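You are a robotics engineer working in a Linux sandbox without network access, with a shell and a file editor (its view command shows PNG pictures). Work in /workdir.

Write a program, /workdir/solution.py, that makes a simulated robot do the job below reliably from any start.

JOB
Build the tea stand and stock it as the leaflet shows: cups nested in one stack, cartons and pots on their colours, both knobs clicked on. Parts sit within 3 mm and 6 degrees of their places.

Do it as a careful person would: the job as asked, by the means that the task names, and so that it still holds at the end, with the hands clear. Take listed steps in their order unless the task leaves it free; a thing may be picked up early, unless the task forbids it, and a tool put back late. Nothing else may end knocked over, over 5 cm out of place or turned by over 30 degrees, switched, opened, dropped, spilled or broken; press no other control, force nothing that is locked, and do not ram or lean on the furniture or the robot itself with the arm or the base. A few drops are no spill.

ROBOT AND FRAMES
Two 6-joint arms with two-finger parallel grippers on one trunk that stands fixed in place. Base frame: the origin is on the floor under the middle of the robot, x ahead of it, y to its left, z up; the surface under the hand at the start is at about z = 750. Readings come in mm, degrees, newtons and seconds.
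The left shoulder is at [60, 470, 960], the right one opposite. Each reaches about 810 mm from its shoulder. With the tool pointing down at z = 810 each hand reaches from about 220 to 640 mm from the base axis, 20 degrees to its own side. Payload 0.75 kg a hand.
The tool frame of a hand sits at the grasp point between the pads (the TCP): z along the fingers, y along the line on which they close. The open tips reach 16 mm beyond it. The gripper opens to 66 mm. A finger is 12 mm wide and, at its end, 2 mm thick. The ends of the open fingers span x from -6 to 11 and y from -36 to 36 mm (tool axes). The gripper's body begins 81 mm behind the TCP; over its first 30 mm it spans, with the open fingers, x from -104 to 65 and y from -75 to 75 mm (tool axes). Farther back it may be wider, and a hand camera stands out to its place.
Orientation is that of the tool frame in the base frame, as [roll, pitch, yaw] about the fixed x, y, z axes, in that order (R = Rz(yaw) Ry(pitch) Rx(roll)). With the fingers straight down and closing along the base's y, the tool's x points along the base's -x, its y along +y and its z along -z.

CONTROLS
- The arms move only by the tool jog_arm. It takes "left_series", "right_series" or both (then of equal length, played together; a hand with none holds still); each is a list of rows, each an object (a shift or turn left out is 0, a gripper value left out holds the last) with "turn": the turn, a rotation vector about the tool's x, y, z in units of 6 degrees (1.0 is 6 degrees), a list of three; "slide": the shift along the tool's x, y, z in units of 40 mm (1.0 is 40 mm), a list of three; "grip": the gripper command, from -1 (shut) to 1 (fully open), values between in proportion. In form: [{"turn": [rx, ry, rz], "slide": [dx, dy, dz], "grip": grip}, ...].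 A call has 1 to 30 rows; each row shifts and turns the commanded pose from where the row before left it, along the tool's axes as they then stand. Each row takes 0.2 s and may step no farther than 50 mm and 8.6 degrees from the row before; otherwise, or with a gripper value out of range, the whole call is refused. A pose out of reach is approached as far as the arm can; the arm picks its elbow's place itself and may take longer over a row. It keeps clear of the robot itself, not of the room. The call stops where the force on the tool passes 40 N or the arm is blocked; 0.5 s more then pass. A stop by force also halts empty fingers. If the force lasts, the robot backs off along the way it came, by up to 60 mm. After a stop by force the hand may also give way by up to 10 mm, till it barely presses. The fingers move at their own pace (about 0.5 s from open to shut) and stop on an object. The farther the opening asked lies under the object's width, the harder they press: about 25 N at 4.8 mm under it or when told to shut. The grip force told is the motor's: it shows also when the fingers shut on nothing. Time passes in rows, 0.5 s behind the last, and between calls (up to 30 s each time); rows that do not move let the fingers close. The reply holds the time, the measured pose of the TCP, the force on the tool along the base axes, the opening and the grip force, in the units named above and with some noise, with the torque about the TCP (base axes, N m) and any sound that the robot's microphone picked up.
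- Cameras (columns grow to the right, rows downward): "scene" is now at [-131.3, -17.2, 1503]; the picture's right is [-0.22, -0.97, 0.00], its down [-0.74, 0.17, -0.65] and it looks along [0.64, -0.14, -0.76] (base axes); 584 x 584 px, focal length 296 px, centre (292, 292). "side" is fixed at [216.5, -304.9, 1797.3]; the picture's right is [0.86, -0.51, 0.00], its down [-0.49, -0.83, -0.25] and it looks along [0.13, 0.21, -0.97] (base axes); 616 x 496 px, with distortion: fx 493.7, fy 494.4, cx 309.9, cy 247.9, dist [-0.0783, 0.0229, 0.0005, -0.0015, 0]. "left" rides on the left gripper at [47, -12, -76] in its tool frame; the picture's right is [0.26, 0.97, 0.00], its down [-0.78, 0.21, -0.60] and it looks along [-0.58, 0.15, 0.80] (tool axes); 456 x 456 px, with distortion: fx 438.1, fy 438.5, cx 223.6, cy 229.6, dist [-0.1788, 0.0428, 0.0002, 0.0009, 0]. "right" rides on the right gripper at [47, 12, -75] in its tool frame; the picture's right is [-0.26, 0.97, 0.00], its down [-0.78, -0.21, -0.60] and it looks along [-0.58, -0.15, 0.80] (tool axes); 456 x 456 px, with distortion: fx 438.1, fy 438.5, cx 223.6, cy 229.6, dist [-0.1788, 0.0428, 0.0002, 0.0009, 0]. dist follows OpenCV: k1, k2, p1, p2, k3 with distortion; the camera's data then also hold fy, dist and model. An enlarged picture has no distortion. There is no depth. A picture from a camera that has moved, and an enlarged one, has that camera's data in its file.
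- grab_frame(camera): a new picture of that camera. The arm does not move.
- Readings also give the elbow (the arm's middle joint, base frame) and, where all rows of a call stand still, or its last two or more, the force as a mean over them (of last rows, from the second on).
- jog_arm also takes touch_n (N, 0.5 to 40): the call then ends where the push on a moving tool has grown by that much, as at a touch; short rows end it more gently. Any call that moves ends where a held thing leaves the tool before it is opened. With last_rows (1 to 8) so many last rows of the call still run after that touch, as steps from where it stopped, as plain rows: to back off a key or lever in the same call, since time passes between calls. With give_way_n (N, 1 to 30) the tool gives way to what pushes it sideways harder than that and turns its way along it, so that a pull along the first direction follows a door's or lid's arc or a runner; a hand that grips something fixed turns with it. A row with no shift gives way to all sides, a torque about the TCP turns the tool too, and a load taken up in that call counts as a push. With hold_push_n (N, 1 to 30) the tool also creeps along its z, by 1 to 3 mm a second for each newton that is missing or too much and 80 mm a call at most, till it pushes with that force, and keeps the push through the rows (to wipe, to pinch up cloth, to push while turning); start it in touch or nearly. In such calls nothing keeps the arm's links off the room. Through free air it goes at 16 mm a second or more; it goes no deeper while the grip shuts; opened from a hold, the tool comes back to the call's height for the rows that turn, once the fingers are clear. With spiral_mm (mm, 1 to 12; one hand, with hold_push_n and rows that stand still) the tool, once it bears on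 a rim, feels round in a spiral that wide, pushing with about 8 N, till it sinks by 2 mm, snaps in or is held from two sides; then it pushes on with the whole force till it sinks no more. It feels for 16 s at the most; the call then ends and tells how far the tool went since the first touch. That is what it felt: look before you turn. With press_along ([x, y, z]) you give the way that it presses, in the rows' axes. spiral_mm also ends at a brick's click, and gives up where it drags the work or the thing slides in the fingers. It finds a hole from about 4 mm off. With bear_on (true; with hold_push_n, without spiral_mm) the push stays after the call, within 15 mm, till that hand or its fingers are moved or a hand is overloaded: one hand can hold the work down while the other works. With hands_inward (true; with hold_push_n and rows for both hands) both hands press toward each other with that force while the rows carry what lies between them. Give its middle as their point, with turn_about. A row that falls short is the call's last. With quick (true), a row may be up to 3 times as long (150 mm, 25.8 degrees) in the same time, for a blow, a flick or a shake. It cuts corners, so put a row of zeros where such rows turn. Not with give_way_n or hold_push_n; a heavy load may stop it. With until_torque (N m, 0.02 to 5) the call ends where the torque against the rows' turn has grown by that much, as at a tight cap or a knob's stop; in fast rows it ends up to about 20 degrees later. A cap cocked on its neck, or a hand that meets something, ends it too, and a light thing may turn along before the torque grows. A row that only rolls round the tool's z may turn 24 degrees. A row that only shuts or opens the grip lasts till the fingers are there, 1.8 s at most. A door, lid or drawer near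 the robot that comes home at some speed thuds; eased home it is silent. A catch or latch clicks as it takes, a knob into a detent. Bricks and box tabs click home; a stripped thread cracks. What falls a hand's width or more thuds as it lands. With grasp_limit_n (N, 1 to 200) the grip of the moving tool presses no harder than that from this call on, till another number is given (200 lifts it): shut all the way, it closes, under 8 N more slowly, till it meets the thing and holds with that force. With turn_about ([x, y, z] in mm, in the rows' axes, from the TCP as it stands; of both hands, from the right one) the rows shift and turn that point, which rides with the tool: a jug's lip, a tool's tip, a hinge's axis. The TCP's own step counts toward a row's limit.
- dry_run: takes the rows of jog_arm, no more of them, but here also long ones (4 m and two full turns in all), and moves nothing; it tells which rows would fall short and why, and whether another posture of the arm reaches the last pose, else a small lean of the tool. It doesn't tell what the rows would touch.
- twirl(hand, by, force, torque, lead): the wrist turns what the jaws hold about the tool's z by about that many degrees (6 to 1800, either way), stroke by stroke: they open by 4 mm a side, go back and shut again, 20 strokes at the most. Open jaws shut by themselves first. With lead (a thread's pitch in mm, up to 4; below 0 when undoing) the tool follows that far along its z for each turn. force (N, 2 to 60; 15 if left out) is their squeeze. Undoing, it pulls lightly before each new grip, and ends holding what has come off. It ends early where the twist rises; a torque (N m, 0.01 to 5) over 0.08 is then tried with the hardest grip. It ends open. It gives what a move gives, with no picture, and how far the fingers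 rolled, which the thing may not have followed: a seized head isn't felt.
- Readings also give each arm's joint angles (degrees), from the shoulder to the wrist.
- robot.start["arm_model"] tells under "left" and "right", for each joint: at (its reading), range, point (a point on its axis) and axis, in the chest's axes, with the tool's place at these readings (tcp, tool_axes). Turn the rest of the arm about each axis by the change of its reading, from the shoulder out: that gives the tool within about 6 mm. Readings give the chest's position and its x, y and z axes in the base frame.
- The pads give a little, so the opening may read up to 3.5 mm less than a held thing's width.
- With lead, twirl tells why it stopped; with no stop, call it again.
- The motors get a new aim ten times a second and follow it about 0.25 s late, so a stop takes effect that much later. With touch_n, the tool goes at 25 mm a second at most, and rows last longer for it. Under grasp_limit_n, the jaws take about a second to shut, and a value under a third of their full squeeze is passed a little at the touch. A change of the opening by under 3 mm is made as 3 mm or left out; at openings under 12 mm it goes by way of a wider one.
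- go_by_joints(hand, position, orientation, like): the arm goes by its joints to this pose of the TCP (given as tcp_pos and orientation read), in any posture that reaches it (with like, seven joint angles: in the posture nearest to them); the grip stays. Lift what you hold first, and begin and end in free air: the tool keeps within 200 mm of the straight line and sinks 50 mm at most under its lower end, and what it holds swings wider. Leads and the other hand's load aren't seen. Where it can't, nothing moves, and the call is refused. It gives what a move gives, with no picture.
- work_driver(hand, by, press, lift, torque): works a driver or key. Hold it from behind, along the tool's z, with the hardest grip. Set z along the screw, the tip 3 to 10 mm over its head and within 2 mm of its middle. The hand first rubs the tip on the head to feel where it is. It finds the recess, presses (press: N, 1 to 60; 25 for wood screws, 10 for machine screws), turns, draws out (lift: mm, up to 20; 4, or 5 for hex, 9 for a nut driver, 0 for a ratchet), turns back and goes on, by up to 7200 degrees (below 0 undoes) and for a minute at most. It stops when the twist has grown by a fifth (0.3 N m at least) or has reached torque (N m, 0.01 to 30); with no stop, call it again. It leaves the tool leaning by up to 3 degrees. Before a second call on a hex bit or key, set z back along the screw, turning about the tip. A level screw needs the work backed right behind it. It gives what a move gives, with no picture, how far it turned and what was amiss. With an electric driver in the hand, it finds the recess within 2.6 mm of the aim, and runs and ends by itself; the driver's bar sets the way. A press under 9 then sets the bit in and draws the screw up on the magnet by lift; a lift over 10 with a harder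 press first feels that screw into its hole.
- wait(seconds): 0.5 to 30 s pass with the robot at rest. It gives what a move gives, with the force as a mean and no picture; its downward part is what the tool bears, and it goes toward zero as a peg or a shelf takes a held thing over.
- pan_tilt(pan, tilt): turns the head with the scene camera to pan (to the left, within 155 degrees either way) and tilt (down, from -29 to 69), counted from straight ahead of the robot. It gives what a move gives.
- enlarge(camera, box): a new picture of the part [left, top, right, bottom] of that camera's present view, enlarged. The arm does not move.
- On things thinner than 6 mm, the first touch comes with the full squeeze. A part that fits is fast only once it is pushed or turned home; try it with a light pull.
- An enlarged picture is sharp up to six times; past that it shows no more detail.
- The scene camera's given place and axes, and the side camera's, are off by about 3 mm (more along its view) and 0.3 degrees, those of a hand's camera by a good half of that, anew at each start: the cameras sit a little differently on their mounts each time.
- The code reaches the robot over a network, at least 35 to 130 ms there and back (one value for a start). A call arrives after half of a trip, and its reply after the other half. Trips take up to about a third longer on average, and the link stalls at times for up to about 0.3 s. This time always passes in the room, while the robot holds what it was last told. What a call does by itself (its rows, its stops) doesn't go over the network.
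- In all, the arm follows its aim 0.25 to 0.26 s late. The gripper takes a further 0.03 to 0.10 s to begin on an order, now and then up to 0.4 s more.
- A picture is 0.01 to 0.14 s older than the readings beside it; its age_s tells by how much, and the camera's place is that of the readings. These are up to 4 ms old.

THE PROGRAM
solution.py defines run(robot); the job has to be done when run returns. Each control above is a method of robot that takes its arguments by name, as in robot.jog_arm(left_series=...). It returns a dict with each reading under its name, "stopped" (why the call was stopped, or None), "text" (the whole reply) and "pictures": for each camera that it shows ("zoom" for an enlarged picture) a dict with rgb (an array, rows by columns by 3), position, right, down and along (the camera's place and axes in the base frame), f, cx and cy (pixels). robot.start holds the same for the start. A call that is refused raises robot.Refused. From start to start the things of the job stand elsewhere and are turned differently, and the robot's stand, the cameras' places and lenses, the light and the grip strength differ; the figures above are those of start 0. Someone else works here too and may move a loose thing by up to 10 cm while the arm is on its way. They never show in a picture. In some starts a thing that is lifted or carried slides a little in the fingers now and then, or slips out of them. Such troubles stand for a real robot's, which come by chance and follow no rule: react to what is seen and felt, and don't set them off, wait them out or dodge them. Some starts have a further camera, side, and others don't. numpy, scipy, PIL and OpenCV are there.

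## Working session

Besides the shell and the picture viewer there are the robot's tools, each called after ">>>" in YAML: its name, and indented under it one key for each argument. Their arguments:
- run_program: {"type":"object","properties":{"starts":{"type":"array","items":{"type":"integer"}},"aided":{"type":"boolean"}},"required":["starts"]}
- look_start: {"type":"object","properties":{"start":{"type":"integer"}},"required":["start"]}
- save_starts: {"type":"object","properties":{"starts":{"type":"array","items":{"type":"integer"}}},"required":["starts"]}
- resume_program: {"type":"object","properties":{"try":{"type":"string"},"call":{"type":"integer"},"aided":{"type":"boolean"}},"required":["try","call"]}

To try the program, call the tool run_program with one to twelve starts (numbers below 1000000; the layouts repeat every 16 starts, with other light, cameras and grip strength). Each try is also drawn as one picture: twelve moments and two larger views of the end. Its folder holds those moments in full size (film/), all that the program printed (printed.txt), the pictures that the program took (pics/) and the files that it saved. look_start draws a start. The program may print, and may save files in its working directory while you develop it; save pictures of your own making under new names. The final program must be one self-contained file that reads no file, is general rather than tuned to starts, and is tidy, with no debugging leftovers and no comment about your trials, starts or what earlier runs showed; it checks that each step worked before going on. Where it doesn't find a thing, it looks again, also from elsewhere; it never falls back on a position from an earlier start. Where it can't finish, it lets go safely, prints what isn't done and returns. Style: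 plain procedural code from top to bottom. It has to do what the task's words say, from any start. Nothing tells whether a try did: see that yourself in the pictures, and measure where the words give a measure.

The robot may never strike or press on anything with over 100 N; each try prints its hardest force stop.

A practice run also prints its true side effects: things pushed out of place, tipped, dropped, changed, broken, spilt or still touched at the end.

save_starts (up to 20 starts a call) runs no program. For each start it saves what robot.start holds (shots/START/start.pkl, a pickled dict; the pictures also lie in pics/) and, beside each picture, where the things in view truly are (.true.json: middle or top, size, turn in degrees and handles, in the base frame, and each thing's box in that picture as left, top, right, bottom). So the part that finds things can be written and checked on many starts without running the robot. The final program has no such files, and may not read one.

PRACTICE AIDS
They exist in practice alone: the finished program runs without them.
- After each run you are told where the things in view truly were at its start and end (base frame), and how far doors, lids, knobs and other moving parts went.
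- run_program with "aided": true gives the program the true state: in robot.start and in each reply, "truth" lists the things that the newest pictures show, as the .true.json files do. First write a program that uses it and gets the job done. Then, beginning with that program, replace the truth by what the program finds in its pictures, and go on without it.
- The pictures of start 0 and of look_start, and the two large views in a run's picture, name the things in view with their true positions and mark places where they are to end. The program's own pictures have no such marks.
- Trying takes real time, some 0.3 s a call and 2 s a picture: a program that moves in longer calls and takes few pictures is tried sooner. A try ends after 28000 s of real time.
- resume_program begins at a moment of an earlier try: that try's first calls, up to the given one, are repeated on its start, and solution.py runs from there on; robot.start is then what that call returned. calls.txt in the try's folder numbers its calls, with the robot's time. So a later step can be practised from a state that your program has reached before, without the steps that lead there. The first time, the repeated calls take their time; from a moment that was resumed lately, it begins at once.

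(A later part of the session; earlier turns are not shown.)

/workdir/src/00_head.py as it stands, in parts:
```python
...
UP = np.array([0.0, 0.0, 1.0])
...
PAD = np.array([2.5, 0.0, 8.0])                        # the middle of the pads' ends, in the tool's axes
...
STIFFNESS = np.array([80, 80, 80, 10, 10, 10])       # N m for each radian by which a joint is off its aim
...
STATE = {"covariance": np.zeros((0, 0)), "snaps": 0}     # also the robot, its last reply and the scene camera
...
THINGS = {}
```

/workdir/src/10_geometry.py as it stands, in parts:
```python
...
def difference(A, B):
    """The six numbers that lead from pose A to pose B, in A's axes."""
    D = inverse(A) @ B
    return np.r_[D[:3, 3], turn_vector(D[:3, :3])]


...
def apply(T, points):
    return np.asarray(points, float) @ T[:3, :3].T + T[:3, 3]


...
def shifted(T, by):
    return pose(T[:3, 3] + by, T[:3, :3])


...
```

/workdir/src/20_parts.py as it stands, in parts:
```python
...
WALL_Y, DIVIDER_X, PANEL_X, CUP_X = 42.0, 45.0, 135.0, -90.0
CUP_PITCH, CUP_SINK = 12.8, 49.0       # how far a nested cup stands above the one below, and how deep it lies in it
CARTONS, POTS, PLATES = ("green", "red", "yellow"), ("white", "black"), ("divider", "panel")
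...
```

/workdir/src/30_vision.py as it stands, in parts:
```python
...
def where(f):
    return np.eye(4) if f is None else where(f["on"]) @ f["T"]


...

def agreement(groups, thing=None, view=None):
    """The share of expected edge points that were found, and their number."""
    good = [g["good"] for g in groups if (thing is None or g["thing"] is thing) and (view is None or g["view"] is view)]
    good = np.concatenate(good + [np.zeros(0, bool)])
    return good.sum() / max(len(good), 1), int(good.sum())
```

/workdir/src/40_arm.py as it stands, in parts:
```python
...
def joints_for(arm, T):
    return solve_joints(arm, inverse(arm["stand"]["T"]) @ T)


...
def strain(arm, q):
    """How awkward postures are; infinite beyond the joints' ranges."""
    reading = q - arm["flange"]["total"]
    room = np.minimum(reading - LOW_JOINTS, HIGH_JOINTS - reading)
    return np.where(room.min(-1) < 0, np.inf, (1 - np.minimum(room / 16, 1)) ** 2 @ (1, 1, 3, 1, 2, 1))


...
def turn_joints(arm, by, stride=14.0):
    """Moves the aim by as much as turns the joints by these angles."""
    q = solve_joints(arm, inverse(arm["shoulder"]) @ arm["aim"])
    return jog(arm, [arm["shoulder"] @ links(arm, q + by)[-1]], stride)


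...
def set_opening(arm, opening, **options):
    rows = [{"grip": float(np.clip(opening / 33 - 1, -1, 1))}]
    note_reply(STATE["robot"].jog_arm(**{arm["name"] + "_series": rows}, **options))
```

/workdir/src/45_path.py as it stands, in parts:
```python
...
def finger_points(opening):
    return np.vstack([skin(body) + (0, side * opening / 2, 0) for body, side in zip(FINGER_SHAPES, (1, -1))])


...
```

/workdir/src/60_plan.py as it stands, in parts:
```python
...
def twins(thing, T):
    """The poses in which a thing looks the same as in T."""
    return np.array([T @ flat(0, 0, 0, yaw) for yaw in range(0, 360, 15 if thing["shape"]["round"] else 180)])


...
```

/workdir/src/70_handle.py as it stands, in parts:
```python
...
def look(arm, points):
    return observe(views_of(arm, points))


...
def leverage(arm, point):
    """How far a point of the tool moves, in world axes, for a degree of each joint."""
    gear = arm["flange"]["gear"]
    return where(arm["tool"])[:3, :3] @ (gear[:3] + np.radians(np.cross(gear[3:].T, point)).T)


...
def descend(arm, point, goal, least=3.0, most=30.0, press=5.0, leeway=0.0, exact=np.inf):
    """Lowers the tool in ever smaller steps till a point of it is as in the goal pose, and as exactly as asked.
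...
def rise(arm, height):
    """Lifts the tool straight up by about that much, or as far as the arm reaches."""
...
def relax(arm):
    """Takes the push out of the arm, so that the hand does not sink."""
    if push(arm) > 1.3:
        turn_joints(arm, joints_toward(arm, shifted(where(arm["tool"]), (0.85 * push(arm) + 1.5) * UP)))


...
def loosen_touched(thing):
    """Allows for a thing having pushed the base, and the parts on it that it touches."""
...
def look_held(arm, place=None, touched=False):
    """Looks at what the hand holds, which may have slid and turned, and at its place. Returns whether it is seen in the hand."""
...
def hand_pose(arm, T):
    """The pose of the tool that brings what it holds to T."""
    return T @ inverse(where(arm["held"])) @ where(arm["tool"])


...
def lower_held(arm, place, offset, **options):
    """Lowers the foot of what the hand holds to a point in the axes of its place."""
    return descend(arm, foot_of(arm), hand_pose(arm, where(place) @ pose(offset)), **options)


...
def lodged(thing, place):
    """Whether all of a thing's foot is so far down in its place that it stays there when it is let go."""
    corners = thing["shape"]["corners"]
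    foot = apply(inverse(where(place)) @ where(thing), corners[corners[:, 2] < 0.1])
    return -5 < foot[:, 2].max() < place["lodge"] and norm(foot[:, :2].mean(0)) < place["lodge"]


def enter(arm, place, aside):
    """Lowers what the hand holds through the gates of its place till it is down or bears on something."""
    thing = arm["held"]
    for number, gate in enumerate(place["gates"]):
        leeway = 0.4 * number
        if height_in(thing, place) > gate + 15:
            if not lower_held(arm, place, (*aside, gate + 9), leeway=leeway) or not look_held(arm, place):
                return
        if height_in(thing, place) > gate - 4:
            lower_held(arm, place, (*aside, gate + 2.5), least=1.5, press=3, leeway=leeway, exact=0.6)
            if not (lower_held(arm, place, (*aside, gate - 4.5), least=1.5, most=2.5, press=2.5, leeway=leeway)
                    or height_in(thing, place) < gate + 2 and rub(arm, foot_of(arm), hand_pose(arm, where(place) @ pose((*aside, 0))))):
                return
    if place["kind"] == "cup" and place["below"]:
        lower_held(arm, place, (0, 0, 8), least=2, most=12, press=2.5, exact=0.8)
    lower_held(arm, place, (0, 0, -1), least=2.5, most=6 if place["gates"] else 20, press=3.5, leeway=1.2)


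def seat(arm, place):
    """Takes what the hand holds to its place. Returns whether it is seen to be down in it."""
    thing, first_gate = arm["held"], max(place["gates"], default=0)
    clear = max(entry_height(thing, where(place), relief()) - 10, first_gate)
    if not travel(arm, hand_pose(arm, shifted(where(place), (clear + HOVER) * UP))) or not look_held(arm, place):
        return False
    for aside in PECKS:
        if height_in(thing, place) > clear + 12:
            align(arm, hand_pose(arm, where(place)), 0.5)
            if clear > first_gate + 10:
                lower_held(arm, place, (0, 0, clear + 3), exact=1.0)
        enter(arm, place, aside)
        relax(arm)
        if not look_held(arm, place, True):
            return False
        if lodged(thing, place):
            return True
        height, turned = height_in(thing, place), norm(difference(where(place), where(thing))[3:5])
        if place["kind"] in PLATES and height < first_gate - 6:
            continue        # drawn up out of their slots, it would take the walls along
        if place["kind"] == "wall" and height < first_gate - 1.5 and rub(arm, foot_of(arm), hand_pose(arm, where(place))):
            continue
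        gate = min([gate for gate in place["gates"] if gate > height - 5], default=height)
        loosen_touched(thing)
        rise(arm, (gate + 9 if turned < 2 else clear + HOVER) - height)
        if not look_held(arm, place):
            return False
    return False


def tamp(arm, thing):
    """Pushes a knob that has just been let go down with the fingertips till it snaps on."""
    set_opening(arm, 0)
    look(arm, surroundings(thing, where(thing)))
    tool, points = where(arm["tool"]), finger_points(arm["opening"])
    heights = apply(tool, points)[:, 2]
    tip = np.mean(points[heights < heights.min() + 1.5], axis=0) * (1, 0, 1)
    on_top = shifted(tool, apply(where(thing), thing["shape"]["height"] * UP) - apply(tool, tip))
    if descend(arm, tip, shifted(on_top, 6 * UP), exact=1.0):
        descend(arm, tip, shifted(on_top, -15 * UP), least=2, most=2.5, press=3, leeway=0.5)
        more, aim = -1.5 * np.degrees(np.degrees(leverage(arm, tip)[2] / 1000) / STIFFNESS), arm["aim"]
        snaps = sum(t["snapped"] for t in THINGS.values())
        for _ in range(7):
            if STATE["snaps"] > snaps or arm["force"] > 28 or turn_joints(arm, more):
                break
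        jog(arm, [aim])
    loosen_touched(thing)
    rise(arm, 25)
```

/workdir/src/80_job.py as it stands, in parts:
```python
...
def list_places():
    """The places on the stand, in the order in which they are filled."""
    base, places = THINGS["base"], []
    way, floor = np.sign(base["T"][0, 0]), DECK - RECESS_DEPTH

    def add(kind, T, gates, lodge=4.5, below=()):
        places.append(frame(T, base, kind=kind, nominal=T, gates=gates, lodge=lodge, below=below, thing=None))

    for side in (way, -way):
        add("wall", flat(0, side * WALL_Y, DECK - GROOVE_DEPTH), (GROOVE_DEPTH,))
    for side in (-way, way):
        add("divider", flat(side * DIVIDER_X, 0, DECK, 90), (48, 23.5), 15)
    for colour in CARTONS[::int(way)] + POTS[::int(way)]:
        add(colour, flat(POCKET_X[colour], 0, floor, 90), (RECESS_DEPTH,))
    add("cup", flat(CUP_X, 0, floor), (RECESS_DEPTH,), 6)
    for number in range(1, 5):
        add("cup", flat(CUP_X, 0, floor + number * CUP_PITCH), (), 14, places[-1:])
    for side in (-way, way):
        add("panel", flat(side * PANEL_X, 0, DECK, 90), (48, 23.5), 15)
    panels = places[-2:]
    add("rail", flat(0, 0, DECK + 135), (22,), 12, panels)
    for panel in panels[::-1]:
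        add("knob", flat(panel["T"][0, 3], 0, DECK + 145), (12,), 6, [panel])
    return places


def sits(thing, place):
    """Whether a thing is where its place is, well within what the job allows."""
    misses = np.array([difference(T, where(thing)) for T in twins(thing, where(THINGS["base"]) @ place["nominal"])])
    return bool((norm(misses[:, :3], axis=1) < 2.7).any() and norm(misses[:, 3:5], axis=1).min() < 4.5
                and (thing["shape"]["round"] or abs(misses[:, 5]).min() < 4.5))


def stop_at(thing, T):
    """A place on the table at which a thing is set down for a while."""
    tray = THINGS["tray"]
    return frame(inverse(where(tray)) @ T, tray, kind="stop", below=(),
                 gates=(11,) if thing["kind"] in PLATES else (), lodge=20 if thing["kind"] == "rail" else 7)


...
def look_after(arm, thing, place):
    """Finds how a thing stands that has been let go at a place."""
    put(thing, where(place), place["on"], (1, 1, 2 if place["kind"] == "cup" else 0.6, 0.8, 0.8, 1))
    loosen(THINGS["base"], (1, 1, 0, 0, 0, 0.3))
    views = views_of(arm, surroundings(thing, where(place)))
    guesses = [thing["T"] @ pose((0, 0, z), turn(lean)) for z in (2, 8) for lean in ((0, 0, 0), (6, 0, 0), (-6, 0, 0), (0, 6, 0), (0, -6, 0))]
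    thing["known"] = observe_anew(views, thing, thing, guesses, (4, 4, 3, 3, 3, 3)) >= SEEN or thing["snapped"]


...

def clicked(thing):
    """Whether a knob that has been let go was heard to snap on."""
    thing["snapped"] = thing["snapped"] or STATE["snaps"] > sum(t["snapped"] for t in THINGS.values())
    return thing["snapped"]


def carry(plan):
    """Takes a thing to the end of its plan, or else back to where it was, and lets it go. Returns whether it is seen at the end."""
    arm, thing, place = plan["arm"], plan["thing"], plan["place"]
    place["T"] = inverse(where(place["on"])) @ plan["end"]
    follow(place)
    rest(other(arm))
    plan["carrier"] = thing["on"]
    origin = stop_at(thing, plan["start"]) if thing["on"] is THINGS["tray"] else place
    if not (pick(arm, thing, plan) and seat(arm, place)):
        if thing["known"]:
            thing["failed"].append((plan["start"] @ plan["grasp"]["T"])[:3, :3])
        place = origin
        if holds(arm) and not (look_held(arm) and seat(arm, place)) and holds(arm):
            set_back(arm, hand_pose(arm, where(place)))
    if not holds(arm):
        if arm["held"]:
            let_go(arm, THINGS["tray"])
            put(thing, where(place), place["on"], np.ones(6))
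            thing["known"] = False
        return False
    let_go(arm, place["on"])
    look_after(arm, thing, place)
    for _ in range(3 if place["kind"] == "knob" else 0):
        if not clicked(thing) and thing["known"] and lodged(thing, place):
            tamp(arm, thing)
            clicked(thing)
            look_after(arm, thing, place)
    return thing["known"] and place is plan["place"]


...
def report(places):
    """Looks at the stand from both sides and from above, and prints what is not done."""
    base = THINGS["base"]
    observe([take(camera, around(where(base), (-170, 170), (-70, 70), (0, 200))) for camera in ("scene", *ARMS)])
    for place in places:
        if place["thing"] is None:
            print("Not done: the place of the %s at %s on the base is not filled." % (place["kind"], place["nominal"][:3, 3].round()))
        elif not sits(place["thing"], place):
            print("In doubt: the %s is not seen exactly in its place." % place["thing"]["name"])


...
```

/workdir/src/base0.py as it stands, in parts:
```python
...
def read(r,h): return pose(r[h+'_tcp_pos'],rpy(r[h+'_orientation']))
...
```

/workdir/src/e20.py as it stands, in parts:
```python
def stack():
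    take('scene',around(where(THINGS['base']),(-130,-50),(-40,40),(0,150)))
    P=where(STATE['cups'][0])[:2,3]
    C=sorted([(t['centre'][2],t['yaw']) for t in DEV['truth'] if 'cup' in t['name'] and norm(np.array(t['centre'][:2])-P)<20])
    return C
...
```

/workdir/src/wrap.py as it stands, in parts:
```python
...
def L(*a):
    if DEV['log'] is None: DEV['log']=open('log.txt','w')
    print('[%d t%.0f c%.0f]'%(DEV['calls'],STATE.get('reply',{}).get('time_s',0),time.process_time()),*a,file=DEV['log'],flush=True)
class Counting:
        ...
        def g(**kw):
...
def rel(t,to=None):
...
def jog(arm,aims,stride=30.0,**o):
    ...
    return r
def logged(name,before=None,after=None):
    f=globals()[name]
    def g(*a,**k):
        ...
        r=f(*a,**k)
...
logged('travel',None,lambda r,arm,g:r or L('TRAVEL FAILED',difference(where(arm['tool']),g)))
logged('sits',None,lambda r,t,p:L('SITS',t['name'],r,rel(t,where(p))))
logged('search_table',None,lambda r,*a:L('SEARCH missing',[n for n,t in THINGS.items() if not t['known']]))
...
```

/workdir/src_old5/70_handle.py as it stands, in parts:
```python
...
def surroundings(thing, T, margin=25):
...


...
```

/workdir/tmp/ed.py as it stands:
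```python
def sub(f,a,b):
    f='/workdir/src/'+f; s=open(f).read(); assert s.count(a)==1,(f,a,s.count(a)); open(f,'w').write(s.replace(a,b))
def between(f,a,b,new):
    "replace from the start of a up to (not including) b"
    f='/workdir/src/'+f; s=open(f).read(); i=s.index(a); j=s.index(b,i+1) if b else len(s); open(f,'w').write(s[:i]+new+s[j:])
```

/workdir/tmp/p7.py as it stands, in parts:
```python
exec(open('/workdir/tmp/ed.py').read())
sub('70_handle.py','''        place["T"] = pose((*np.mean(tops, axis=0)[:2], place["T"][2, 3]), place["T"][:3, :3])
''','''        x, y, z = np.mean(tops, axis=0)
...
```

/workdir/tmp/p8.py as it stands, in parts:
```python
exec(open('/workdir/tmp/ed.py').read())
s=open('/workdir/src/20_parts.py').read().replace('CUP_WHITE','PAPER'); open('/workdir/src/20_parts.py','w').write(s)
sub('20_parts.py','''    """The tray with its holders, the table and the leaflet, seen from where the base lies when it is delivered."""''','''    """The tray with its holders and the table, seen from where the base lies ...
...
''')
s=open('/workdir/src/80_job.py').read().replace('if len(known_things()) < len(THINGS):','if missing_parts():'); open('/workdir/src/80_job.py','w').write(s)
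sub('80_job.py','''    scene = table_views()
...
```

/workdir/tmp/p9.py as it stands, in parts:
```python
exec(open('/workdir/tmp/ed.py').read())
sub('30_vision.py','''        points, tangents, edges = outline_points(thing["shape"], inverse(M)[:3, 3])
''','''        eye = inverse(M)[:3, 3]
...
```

```bash
cd /workdir; cat > tmp/p10.py <<'EOF'
exec(open('/workdir/tmp/ed.py').read())
between('30_vision.py','def agreement(',None,'''def agreement(groups, thing=None, view=None):
    """The share of expected edge points that were found, and their number.

    A thing's share is low too where only its long edges are found, and none that fix it along its length."""
    groups = [g for g in groups if (thing is None or g["thing"] is thing) and (view is None or g["view"] is view)]
    good, endwise = (np.concatenate([g[key] for g in groups] + [[]]) for key in ("good", "endwise"))
    share = good.sum() / max(len(good), 1)
    return (min(share, (2 * endwise @ good + 3) / (endwise.sum() + 3)) if thing else share), int(good.sum())


''')
sub('20_parts.py','CUP_PITCH, CUP_SINK = 12.8, 49.0       # how far a nested cup stands above the one below, and how deep it lies in it',
 'CUP_PITCH, CUP_SINK = 12.5, 49.3       # how far a nested cup stands above the one below, and how deep it lies in it\nCUP_DROP = 14.0                        # a cup is let go this far above its place in the stack, and so settles straight')
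sub('70_handle.py','''        lower_held(arm, place, (0, 0, 8), least=2, most=12, press=2.5, exact=0.8)
    lower_held(''','''        lower_held(arm, place, (0, 0, CUP_DROP), least=2, most=12, press=2.5, exact=0.8)
    else:
        lower_held(''')
sub('70_handle.py','''        if not look_held(arm, place):
            return False
    return False
''','''        if not look_held(arm, place):
            return False
        if turned > 2 and np.isinf(strain(arm, joints_for(arm, hand_pose(arm, shifted(where(place), clear * UP))))):
            return False
    return False
''')
between('70_handle.py','def tamp(',None,'''def new_snap():
    return STATE["snaps"] > sum(thing["snapped"] for thing in THINGS.values())


def bear_down(arm, point, force):
    """Pushes a point of the tool straight down ever harder, till something snaps or the force is reached, and eases off."""
    more, aim = -1.5 * np.degrees(np.degrees(leverage(arm, point)[2] / 1000) / STIFFNESS), arm["aim"]
    for _ in range(7):
        if new_snap() or arm["force"] > force or turn_joints(arm, more):
            break
    jog(arm, [aim])


def tamp(arm, thing):
    """Pushes a knob that has just been let go down with the fingertips till it snaps on."""
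    set_opening(arm, 0)
    look(arm, surroundings(thing, where(thing)))
    tool, points = where(arm["tool"]), finger_points(arm["opening"])
    heights = apply(tool, points)[:, 2]
    tip = np.mean(points[heights < heights.min() + 1.5], axis=0) * (1, 0, 1)
    on_top = shifted(tool, apply(where(thing), thing["shape"]["height"] * UP) - apply(tool, tip))
    if descend(arm, tip, shifted(on_top, 6 * UP), exact=1.0):
        descend(arm, tip, shifted(on_top, -15 * UP), least=2, most=2.5, press=3, leeway=0.5)
        bear_down(arm, tip, 28)
    loosen_touched(thing)
    rise(arm, 25)


def press_in(arm, thing):
    """Pinches a cup that has just been let go again, and pushes it down into the stack."""
    grasp = arm["grasp"]
    if descend(arm, PAD, where(thing) @ grasp["T"], least=2, press=3, exact=1.0):
        set_opening(arm, 0)
        bear_down(arm, PAD, 18)
        relax(arm)
        set_opening(arm, grasp["release"])
    loosen_touched(thing)
    rise(arm, grasp["depth"] + 15)


''')
sub('80_job.py','(), 14, places[-1:])','(), CUP_DROP + 8, places[-1:])')
between('80_job.py','def sits(','def stop_at','''def sits(thing, place, shift=2.7, angle=4.5):
    """Whether a thing is where its place is, by default well within what the job allows."""
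    misses = np.array([difference(T, where(thing)) for T in twins(thing, where(THINGS["base"]) @ place["nominal"])])
    return bool((norm(misses[:, :3], axis=1) < shift).any() and norm(misses[:, 3:5], axis=1).min() < angle
                and (thing["shape"]["round"] or abs(misses[:, 5]).min() < angle))


''')
between('80_job.py','def clicked(','def carry','''def push_home(arm, thing, place):
    """Pushes a knob that was not heard to snap on, or a cup that stands too high in the stack, and looks at it again."""
    for allowed in (2.4, 4.0, 5.5):
        if not (thing["known"] and lodged(thing, place)):
            return
        if place["kind"] == "knob" and not thing["snapped"]:
            tamp(arm, thing)
        elif place["kind"] == "cup" and place["below"] and thing["T"][2, 3] > place["nominal"][2, 3] + allowed:
            press_in(arm, thing)
        else:
            return
        look_after(arm, thing, place)


''')
sub('80_job.py','''    for _ in range(3 if place["kind"] == "knob" else 0):
        if not clicked(thing) and thing["known"] and lodged(thing, place):
            tamp(arm, thing)
            clicked(thing)
            look_after(arm, thing, place)
''','''    push_home(arm, thing, place)
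''')
sub('80_job.py','''    """Finds how a thing stands that has been let go at a place."""
''','''    """Finds how a thing stands that has been let go at a place, and notes whether a knob was heard to snap on."""
    thing["snapped"] = thing["snapped"] or place["kind"] == "knob" and new_snap()
''')
sub('80_job.py','elif not sits(place["thing"], place):','elif not sits(place["thing"], place, 3, 6):')
sub('wrap.py',"logged('sits',None,lambda r,t,p:","logged('press_in',lambda arm,t:L('  PRESS',t['name'],rel(t)))\nlogged('sits',None,lambda r,t,p,*a:")
EOF
python tmp/p10.py; ./build.sh e19; sed -n '/^def enter/,/^def seat/p' src/70_handle.py
```

```text
def enter(arm, place, aside):
    """Lowers what the hand holds through the gates of its place till it is down or bears on something."""
    thing = arm["held"]
    for number, gate in enumerate(place["gates"]):
        leeway = 0.4 * number
        if height_in(thing, place) > gate + 15:
            if not lower_held(arm, place, (*aside, gate + 9), leeway=leeway) or not look_held(arm, place):
                return
        if height_in(thing, place) > gate - 4:
            lower_held(arm, place, (*aside, gate + 2.5), least=1.5, press=3, leeway=leeway, exact=0.6)
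            if not (lower_held(arm, place, (*aside, gate - 4.5), least=1.5, most=2.5, press=2.5, leeway=leeway)
                    or height_in(thing, place) < gate + 2 and rub(arm, foot_of(arm), hand_pose(arm, where(place) @ pose((*aside, 0))))):
                return
    if place["kind"] == "cup" and place["below"]:
        lower_held(arm, place, (0, 0, CUP_DROP), least=2, most=12, press=2.5, exact=0.8)
    else:
        lower_held(arm, place, (0, 0, -1), least=2.5, most=6 if place["gates"] else 20, press=3.5, leeway=1.2)


def seat(arm, place):
```

>>> run_program:
  starts: [2,6,7,14,8,1,9,12]

```text
start 2: the program ran to its end; ended at 470 s after 417 calls; force stops 0; side effects: none; picture: runs/046_start2/film.png
truly, at the start (base frame, mm): stand base middle [481.0, -142.0, 768.0], turned -90.0 degrees; long wall middle [388.0, -142.0, 783.0], turned -90.0 degrees; long wall middle [335.0, -142.0, 783.0], turned -90.0 degrees; short divider middle [533.0, -347.0, 788.0], turned -90.0 degrees; short divider middle [533.0, -387.0, 788.0], turned -90.0 degrees; tall end panel middle [534.0, -427.0, 833.0], turned -90.0 degrees; tall end panel middle [534.0, -467.0, 833.0], turned -90.0 degrees; top rail middle [584.0, -141.0, 776.0], turned -90.0 degrees; small tea cup middle [319.0, 178.0, 786.0], turned 171.0 degrees; small tea cup middle [450.0, 200.0, 786.0], turned 152.0 degrees; small tea cup middle [542.0, 196.0, 786.0], turned 6.0 degrees; small tea cup middle [345.0, 80.0, 786.0], turned -90.0 degrees; small tea cup middle [440.0, 80.0, 786.0], turned -90.0 degrees; tea carton middle [336.0, -462.0, 794.0], turned 58.0 degrees; tea carton middle [350.0, -526.0, 789.0], turned -91.0 degrees; tea carton middle [411.0, -347.0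, 794.0], turned -90.0 degrees
truly, at the end (base frame, mm): stand base middle [483.0, -141.0, 768.0], turned -90.0 degrees; long wall middle [389.0, -142.0, 783.0], turned -90.0 degrees; long wall middle [336.0, -142.0, 783.0], turned -90.0 degrees; short divider middle [533.0, -347.0, 788.0], turned -90.0 degrees; short divider middle [533.0, -387.0, 788.0], turned -90.0 degrees; tall end panel middle [534.0, -427.0, 833.0], turned -90.0 degrees; tall end panel middle [534.0, -467.0, 833.0], turned -90.0 degrees; top rail middle [585.0, -141.0, 776.0], turned -90.0 degrees; small tea cup middle [482.0, -50.0, 831.0], turned -30.0 degrees; small tea cup middle [481.0, -49.0, 845.0], turned -99.0 degrees; small tea cup middle [480.0, -48.0, 858.0], turned 45.0 degrees; small tea cup middle [483.0, -51.0, 806.0], turned -138.0 degrees; small tea cup middle [482.0, -50.0, 818.0], turned -66.0 degrees; tea carton middle [336.0, -462.0, 794.0], turned 58.0 degrees; tea carton middle [350.0, -526.0, 789.0], turned -91.0 degrees; tea carton middle [411.0, -347.0, 794.0], turned -90.0 degrees

start 6: the program ran to its end; ended at 457 s after 458 calls; force stops 0; side effects: none; picture: runs/046_start6/film.png
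truly, at the start (base frame, mm): stand base middle [479.0, -45.0, 768.0], turned -91.0 degrees; long wall middle [386.0, -44.0, 783.0], turned -91.0 degrees; long wall middle [333.0, -44.0, 783.0], turned -91.0 degrees; short divider middle [528.0, -251.0, 788.0], turned -91.0 degrees; short divider middle [528.0, -291.0, 788.0], turned -91.0 degrees; tall end panel middle [528.0, -331.0, 833.0], turned -91.0 degrees; tall end panel middle [527.0, -371.0, 833.0], turned -91.0 degrees; top rail middle [582.0, -46.0, 776.0], turned -91.0 degrees; small tea cup middle [352.0, 271.0, 786.0], turned -91.0 degrees; small tea cup middle [452.0, 270.0, 786.0], turned -91.0 degrees; small tea cup middle [552.0, 269.0, 786.0], turned -91.0 degrees; small tea cup middle [346.0, 178.0, 786.0], turned -91.0 degrees; small tea cup middle [441.0, 177.0, 786.0], turned -91.0 degrees; tea carton middle [304.0, -60.0, 794.0], turned 178.0 degrees; tea carton middle [405.0, -370.0, 794.0], turned -91.0 degrees; tea carton middle [423.0, -247.0, 794.0], turned 83.0 degrees
truly, at the end (base frame, mm): stand base middle [479.0, -45.0, 768.0], turned -91.0 degrees; long wall middle [386.0, -44.0, 783.0], turned -91.0 degrees; long wall middle [333.0, -44.0, 783.0], turned -91.0 degrees; short divider middle [528.0, -251.0, 788.0], turned -91.0 degrees; short divider middle [528.0, -291.0, 788.0], turned -91.0 degrees; tall end panel middle [528.0, -331.0, 833.0], turned -91.0 degrees; tall end panel middle [527.0, -371.0, 833.0], turned -91.0 degrees; top rail middle [582.0, -47.0, 776.0], turned -91.0 degrees; small tea cup middle [480.0, 43.0, 859.0], turned -60.0 degrees; small tea cup middle [480.0, 43.0, 819.0], turned -51.0 degrees; small tea cup middle [480.0, 43.0, 804.0],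 turned -83.0 degrees; small tea cup middle [480.0, 43.0, 846.0], turned -165.0 degrees; small tea cup middle [480.0, 43.0, 831.0], turned -33.0 degrees; tea carton middle [304.0, -60.0, 794.0], turned 178.0 degrees; tea carton middle [405.0, -370.0, 794.0], turned -91.0 degrees; tea carton middle [423.0, -247.0, 794.0], turned 83.0 degrees

start 7: the program ran to its end; ended at 473 s after 435 calls; force stops 0; side effects: none; picture: runs/046_start7/film.png
truly, at the start (base frame, mm): stand base middle [484.0, -40.0, 768.0], turned -90.0 degrees; long wall middle [391.0, -40.0, 783.0], turned -90.0 degrees; long wall middle [338.0, -40.0, 783.0], turned -90.0 degrees; short divider middle [535.0, -245.0, 788.0], turned -90.0 degrees; short divider middle [535.0, -285.0, 788.0], turned -90.0 degrees; tall end panel middle [535.0, -325.0, 833.0], turned -90.0 degrees; tall end panel middle [535.0, -365.0, 833.0], turned -90.0 degrees; top rail middle [587.0, -40.0, 776.0], turned -90.0 degrees; small tea cup middle [376.0, 288.0, 786.0], turned 56.0 degrees; small tea cup middle [475.0, 276.0, 786.0], turned 80.0 degrees; small tea cup middle [571.0, 280.0, 786.0], turned 129.0 degrees; small tea cup middle [323.0, 154.0, 786.0], turned 1.0 degrees; small tea cup middle [443.0, 182.0, 786.0], turned -90.0 degrees; tea carton middle [413.0, -305.0, 794.0], turned -90.0 degrees; tea carton middle [413.0, -365.0, 794.0], turned -90.0 degrees; tea carton middle [413.0, -245.0, 794.0], turned -90.0 degrees
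truly, at the end (base frame, mm): stand base middle [484.0, -40.0, 768.0], turned -90.0 degrees; long wall middle [391.0, -40.0, 783.0], turned -90.0 degrees; long wall middle [338.0, -40.0, 783.0], turned -90.0 degrees; short divider middle [535.0, -245.0, 788.0], turned -90.0 degrees; short divider middle [535.0, -285.0, 788.0], turned -90.0 degrees; tall end panel middle [535.0, -325.0, 833.0], turned -90.0 degrees; tall end panel middle [535.0, -365.0, 833.0], turned -90.0 degrees; top rail middle [587.0, -40.0, 776.0], turned -90.0 degrees; small tea cup middle [484.0, 49.0, 832.0], turned -22.0 degrees; small tea cup middle [484.0, 49.0, 844.0], turned -22.0 degrees; small tea cup middle [484.0, 49.0, 857.0], turned 140.0 degrees; small tea cup middle [484.0, 49.0, 816.0], turned -49.0 degrees; small tea cup middle [484.0, 49.0, 804.0], turned -139.0 degrees; tea carton middle [413.0, -305.0, 794.0], turned -90.0 degrees; tea carton middle [413.0, -365.0, 794.0], turned -90.0 degrees; tea carton middle [413.0, -245.0, 794.0], turned -90.0 degrees

start 14: the program ran to its end; ended at 461 s after 426 calls; force stops 0; side effects: none; picture: runs/046_start14/film.png
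truly, at the start (base frame, mm): stand base middle [465.0, -92.0, 768.0], turned -91.0 degrees; long wall middle [372.0, -90.0, 783.0], turned -91.0 degrees; long wall middle [319.0, -90.0, 783.0], turned -91.0 degrees; short divider middle [513.0, -297.0, 788.0], turned -91.0 degrees; short divider middle [512.0, -337.0, 788.0], turned -91.0 degrees; tall end panel middle [511.0, -377.0, 833.0], turned -91.0 degrees; tall end panel middle [511.0, -417.0, 833.0], turned -91.0 degrees; top rail middle [568.0, -93.0, 776.0], turned -91.0 degrees; small tea cup middle [338.0, 225.0, 786.0], turned -91.0 degrees; small tea cup middle [438.0, 224.0, 786.0], turned -91.0 degrees; small tea cup middle [538.0, 222.0, 786.0], turned -91.0 degrees; small tea cup middle [332.0, 132.0, 786.0], turned -91.0 degrees; small tea cup middle [427.0, 131.0, 786.0], turned -91.0 degrees; tea carton middle [390.0, -356.0, 794.0], turned -91.0 degrees; tea carton middle [414.0, -423.0, 794.0], turned -168.0 degrees; tea carton middle [391.0, -296.0, 794.0], turned -91.0 degrees
truly, at the end (base frame, mm): stand base middle [465.0, -92.0, 768.0], turned -91.0 degrees; long wall middle [372.0, -90.0, 783.0], turned -91.0 degrees; long wall middle [319.0, -90.0, 783.0], turned -91.0 degrees; short divider middle [513.0, -297.0, 788.0], turned -91.0 degrees; short divider middle [512.0, -337.0, 788.0], turned -91.0 degrees; tall end panel middle [511.0, -377.0, 833.0], turned -91.0 degrees; tall end panel middle [511.0, -417.0, 833.0], turned -91.0 degrees; top rail middle [568.0, -93.0, 776.0], turned -91.0 degrees; small tea cup middle [467.0, 2.0, 843.0], turned 138.0 degrees; small tea cup middle [467.0, 1.0, 831.0], turned -78.0 degrees; small tea cup middle [466.0, -2.0, 806.0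], turned -60.0 degrees; small tea cup middle [466.0, -1.0, 818.0], turned -114.0 degrees; small tea cup middle [468.0, 3.0, 856.0], turned -78.0 degrees; tea carton middle [390.0, -356.0, 794.0], turned -91.0 degrees; tea carton middle [414.0, -423.0, 794.0], turned -168.0 degrees; tea carton middle [391.0, -296.0, 794.0], turned -91.0 degrees

start 8: the program ran to its end; ended at 488 s after 465 calls; force stops 0; side effects: none; picture: runs/046_start8/film.png
truly, at the start (base frame, mm): stand base middle [463.0, 42.0, 768.0], turned -90.0 degrees; long wall middle [370.0, 42.0, 783.0], turned -90.0 degrees; long wall middle [317.0, 43.0, 783.0], turned -90.0 degrees; short divider middle [513.0, -163.0, 788.0], turned -90.0 degrees; short divider middle [513.0, -203.0, 788.0], turned -90.0 degrees; tall end panel middle [513.0, -243.0, 833.0], turned -90.0 degrees; tall end panel middle [513.0, -283.0, 833.0], turned -90.0 degrees; top rail middle [566.0, 41.0, 776.0], turned -90.0 degrees; small tea cup middle [356.0, 384.0, 786.0], turned -61.0 degrees; small tea cup middle [453.0, 343.0, 786.0], turned 81.0 degrees; small tea cup middle [552.0, 336.0, 786.0], turned -87.0 degrees; small tea cup middle [328.0, 265.0, 786.0], turned -90.0 degrees; small tea cup middle [423.0, 264.0, 786.0], turned -90.0 degrees; tea carton middle [391.0, -223.0, 794.0], turned -90.0 degrees; tea carton middle [388.0, -305.0, 794.0], turned -108.0 degrees; tea carton middle [363.0, -153.0, 794.0], turned -167.0 degrees
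truly, at the end (base frame, mm): stand base middle [463.0, 42.0, 768.0], turned -90.0 degrees; long wall middle [370.0, 42.0, 783.0], turned -90.0 degrees; long wall middle [317.0, 43.0, 783.0], turned -90.0 degrees; short divider middle [513.0, -163.0, 788.0], turned -90.0 degrees; short divider middle [513.0, -203.0, 788.0], turned -90.0 degrees; tall end panel middle [513.0, -243.0, 833.0], turned -90.0 degrees; tall end panel middle [513.0, -283.0, 833.0], turned -90.0 degrees; top rail middle [566.0, 41.0, 776.0], turned -90.0 degrees; small tea cup middle [463.0, 131.0, 843.0], turned -73.0 degrees; small tea cup middle [463.0, 131.0, 818.0], turned 17.0 degrees; small tea cup middle [463.0, 131.0, 804.0], turned -123.0 degrees; small tea cup middle [463.0, 131.0, 859.0], turned -122.0 degrees; small tea cup middle [463.0, 131.0, 831.0], turned -109.0 degrees; tea carton middle [391.0, -223.0, 794.0], turned -90.0 degrees; tea carton middle [388.0, -305.0, 794.0], turned -108.0 degrees; tea carton middle [363.0, -153.0, 794.0], turned -167.0 degrees

start 1: the program ran to its end; ended at 404 s after 400 calls; force stops 0; side effects: none; picture: runs/046_start1/film.png
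truly, at the start (base frame, mm): stand base middle [566.0, -49.0, 768.0], turned -89.0 degrees; long wall middle [473.0, -50.0, 783.0], turned -89.0 degrees; long wall middle [420.0, -51.0, 783.0], turned -89.0 degrees; short divider middle [620.0, -253.0, 788.0], turned -89.0 degrees; short divider middle [620.0, -293.0, 788.0], turned -89.0 degrees; tall end panel middle [620.0, -333.0, 833.0], turned -89.0 degrees; tall end panel middle [621.0, -373.0, 833.0], turned -89.0 degrees; top rail middle [669.0, -48.0, 776.0], turned -89.0 degrees; small tea cup middle [432.0, 265.0, 786.0], turned -89.0 degrees; small tea cup middle [534.0, 293.0, 786.0], turned -93.0 degrees; small tea cup middle [653.0, 290.0, 786.0], turned 34.0 degrees; small tea cup middle [428.0, 172.0, 786.0], turned -89.0 degrees; small tea cup middle [523.0, 173.0, 786.0], turned -89.0 degrees; tea carton middle [513.0, -317.0, 794.0], turned -26.0 degrees; tea carton middle [499.0, -375.0, 794.0], turned -89.0 degrees; tea carton middle [498.0, -255.0, 794.0], turned -89.0 degrees
truly, at the end (base frame, mm): stand base middle [573.0, -49.0, 768.0], turned -92.0 degrees; long wall middle [473.0, -50.0, 783.0], turned -89.0 degrees; long wall middle [420.0, -51.0, 783.0], turned -89.0 degrees; short divider middle [620.0, -253.0, 788.0], turned -89.0 degrees; short divider middle [620.0, -293.0, 788.0], turned -89.0 degrees; tall end panel middle [620.0, -333.0, 833.0], turned -89.0 degrees; tall end panel middle [621.0, -373.0, 833.0], turned -89.0 degrees; top rail middle [669.0, -48.0, 776.0], turned -89.0 degrees; small tea cup middle [574.0, 43.0, 832.0], turned 36.0 degrees; small tea cup middle [573.0, 43.0, 847.0], turned -30.0 degrees; small tea cup middle [577.0, 42.0, 806.0],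 turned 39.0 degrees; small tea cup middle [575.0, 42.0, 818.0], turned 165.0 degrees; small tea cup middle [572.0, 44.0, 860.0], turned -30.0 degrees; tea carton middle [513.0, -317.0, 794.0], turned -26.0 degrees; tea carton middle [499.0, -375.0, 794.0], turned -89.0 degrees; tea carton middle [498.0, -255.0, 794.0], turned -89.0 degrees

start 9: the program ran to its end; ended at 431 s after 450 calls; force stops 0; side effects: none; picture: runs/046_start9/film.png
truly, at the start (base frame, mm): stand base middle [484.0, 38.0, 768.0], turned -90.0 degrees; long wall middle [391.0, 37.0, 783.0], turned -90.0 degrees; long wall middle [338.0, 37.0, 783.0], turned -90.0 degrees; short divider middle [535.0, -167.0, 788.0], turned -90.0 degrees; short divider middle [535.0, -207.0, 788.0], turned -90.0 degrees; tall end panel middle [535.0, -247.0, 833.0], turned -90.0 degrees; tall end panel middle [535.0, -287.0, 833.0], turned -90.0 degrees; top rail middle [587.0, 38.0, 776.0], turned -90.0 degrees; small tea cup middle [328.0, 368.0, 786.0], turned 17.0 degrees; small tea cup middle [453.0, 353.0, 786.0], turned -90.0 degrees; small tea cup middle [553.0, 353.0, 786.0], turned -90.0 degrees; small tea cup middle [348.0, 259.0, 786.0], turned -90.0 degrees; small tea cup middle [443.0, 260.0, 786.0], turned -90.0 degrees; tea carton middle [413.0, -228.0, 794.0], turned -90.0 degrees; tea carton middle [413.0, -288.0, 794.0], turned -90.0 degrees; tea carton middle [434.0, -172.0, 794.0], turned -72.0 degrees
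truly, at the end (base frame, mm): stand base middle [484.0, 38.0, 768.0], turned -90.0 degrees; long wall middle [391.0, 38.0, 783.0], turned -90.0 degrees; long wall middle [338.0, 37.0, 783.0], turned -90.0 degrees; short divider middle [535.0, -167.0, 788.0], turned -90.0 degrees; short divider middle [535.0, -207.0, 788.0], turned -90.0 degrees; tall end panel middle [535.0, -247.0, 833.0], turned -90.0 degrees; tall end panel middle [535.0, -287.0, 833.0], turned -90.0 degrees; top rail middle [587.0, 38.0, 776.0], turned -90.0 degrees; small tea cup middle [483.0, 127.0, 856.0], turned -21.0 degrees; small tea cup middle [483.0, 127.0, 829.0], turned -108.0 degrees; small tea cup middle [483.0, 127.0, 817.0], turned -126.0 degrees; small tea cup middle [483.0, 127.0, 844.0], turned -93.0 degrees; small tea cup middle [483.0, 127.0, 804.0], turned -91.0 degrees; tea carton middle [413.0, -227.0, 794.0], turned -90.0 degrees; tea carton middle [413.0, -287.0, 794.0], turned -90.0 degrees; tea carton middle [434.0, -172.0, 794.0], turned -72.0 degrees

start 12: the program ran to its end; ended at 479 s after 398 calls; force stops 0; side effects: caddy cup1 is still touched; caddy cup2 is still touched; picture: runs/046_start12/film.png
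truly, at the start (base frame, mm): stand base middle [533.0, -56.0, 768.0], turned 91.0 degrees; long wall middle [441.0, -40.0, 783.0], turned -90.0 degrees; long wall middle [388.0, -40.0, 783.0], turned -90.0 degrees; short divider middle [585.0, -245.0, 788.0], turned -90.0 degrees; short divider middle [585.0, -285.0, 788.0], turned -90.0 degrees; tall end panel middle [585.0, -325.0, 833.0], turned -90.0 degrees; tall end panel middle [585.0, -365.0, 833.0], turned -90.0 degrees; top rail middle [637.0, -40.0, 776.0], turned -90.0 degrees; small tea cup middle [383.0, 273.0, 786.0], turned 52.0 degrees; small tea cup middle [519.0, 282.0, 786.0], turned -166.0 degrees; small tea cup middle [618.0, 263.0, 786.0], turned -81.0 degrees; small tea cup middle [389.0, 174.0, 786.0], turned 5.0 degrees; small tea cup middle [481.0, 162.0, 786.0], turned 16.0 degrees; tea carton middle [326.0, -68.0, 789.0], turned -5.0 degrees; tea carton middle [469.0, -301.0, 794.0], turned -118.0 degrees; tea carton middle [463.0, -245.0, 794.0], turned -90.0 degrees
truly, at the end (base frame, mm): stand base middle [534.0, -57.0, 768.0], turned 91.0 degrees; long wall middle [441.0, -40.0, 783.0], turned -90.0 degrees; long wall middle [388.0, -40.0, 783.0], turned -90.0 degrees; short divider middle [585.0, -245.0, 788.0], turned -90.0 degrees; short divider middle [585.0, -285.0, 788.0], turned -90.0 degrees; tall end panel middle [585.0, -325.0, 833.0], turned -90.0 degrees; tall end panel middle [585.0, -365.0, 833.0], turned -90.0 degrees; top rail middle [637.0, -40.0, 776.0], turned -90.0 degrees; small tea cup middle [528.0, -147.0, 847.0], turned -80.0 degrees; small tea cup middle [532.0, -148.0, 836.0], turned 67.0 degrees; small tea cup middle [618.0, 263.0, 786.0],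 turned -81.0 degrees; small tea cup middle [543.0, -149.0, 811.0], turned -92.0 degrees; small tea cup middle [537.0, -148.0, 824.0], turned -62.0 degrees; tea carton middle [326.0, -68.0, 789.0], turned -5.0 degrees; tea carton middle [469.0, -301.0, 794.0], turned -118.0 degrees; tea carton middle [463.0, -245.0, 794.0], turned -90.0 degrees
ERR call cap
```

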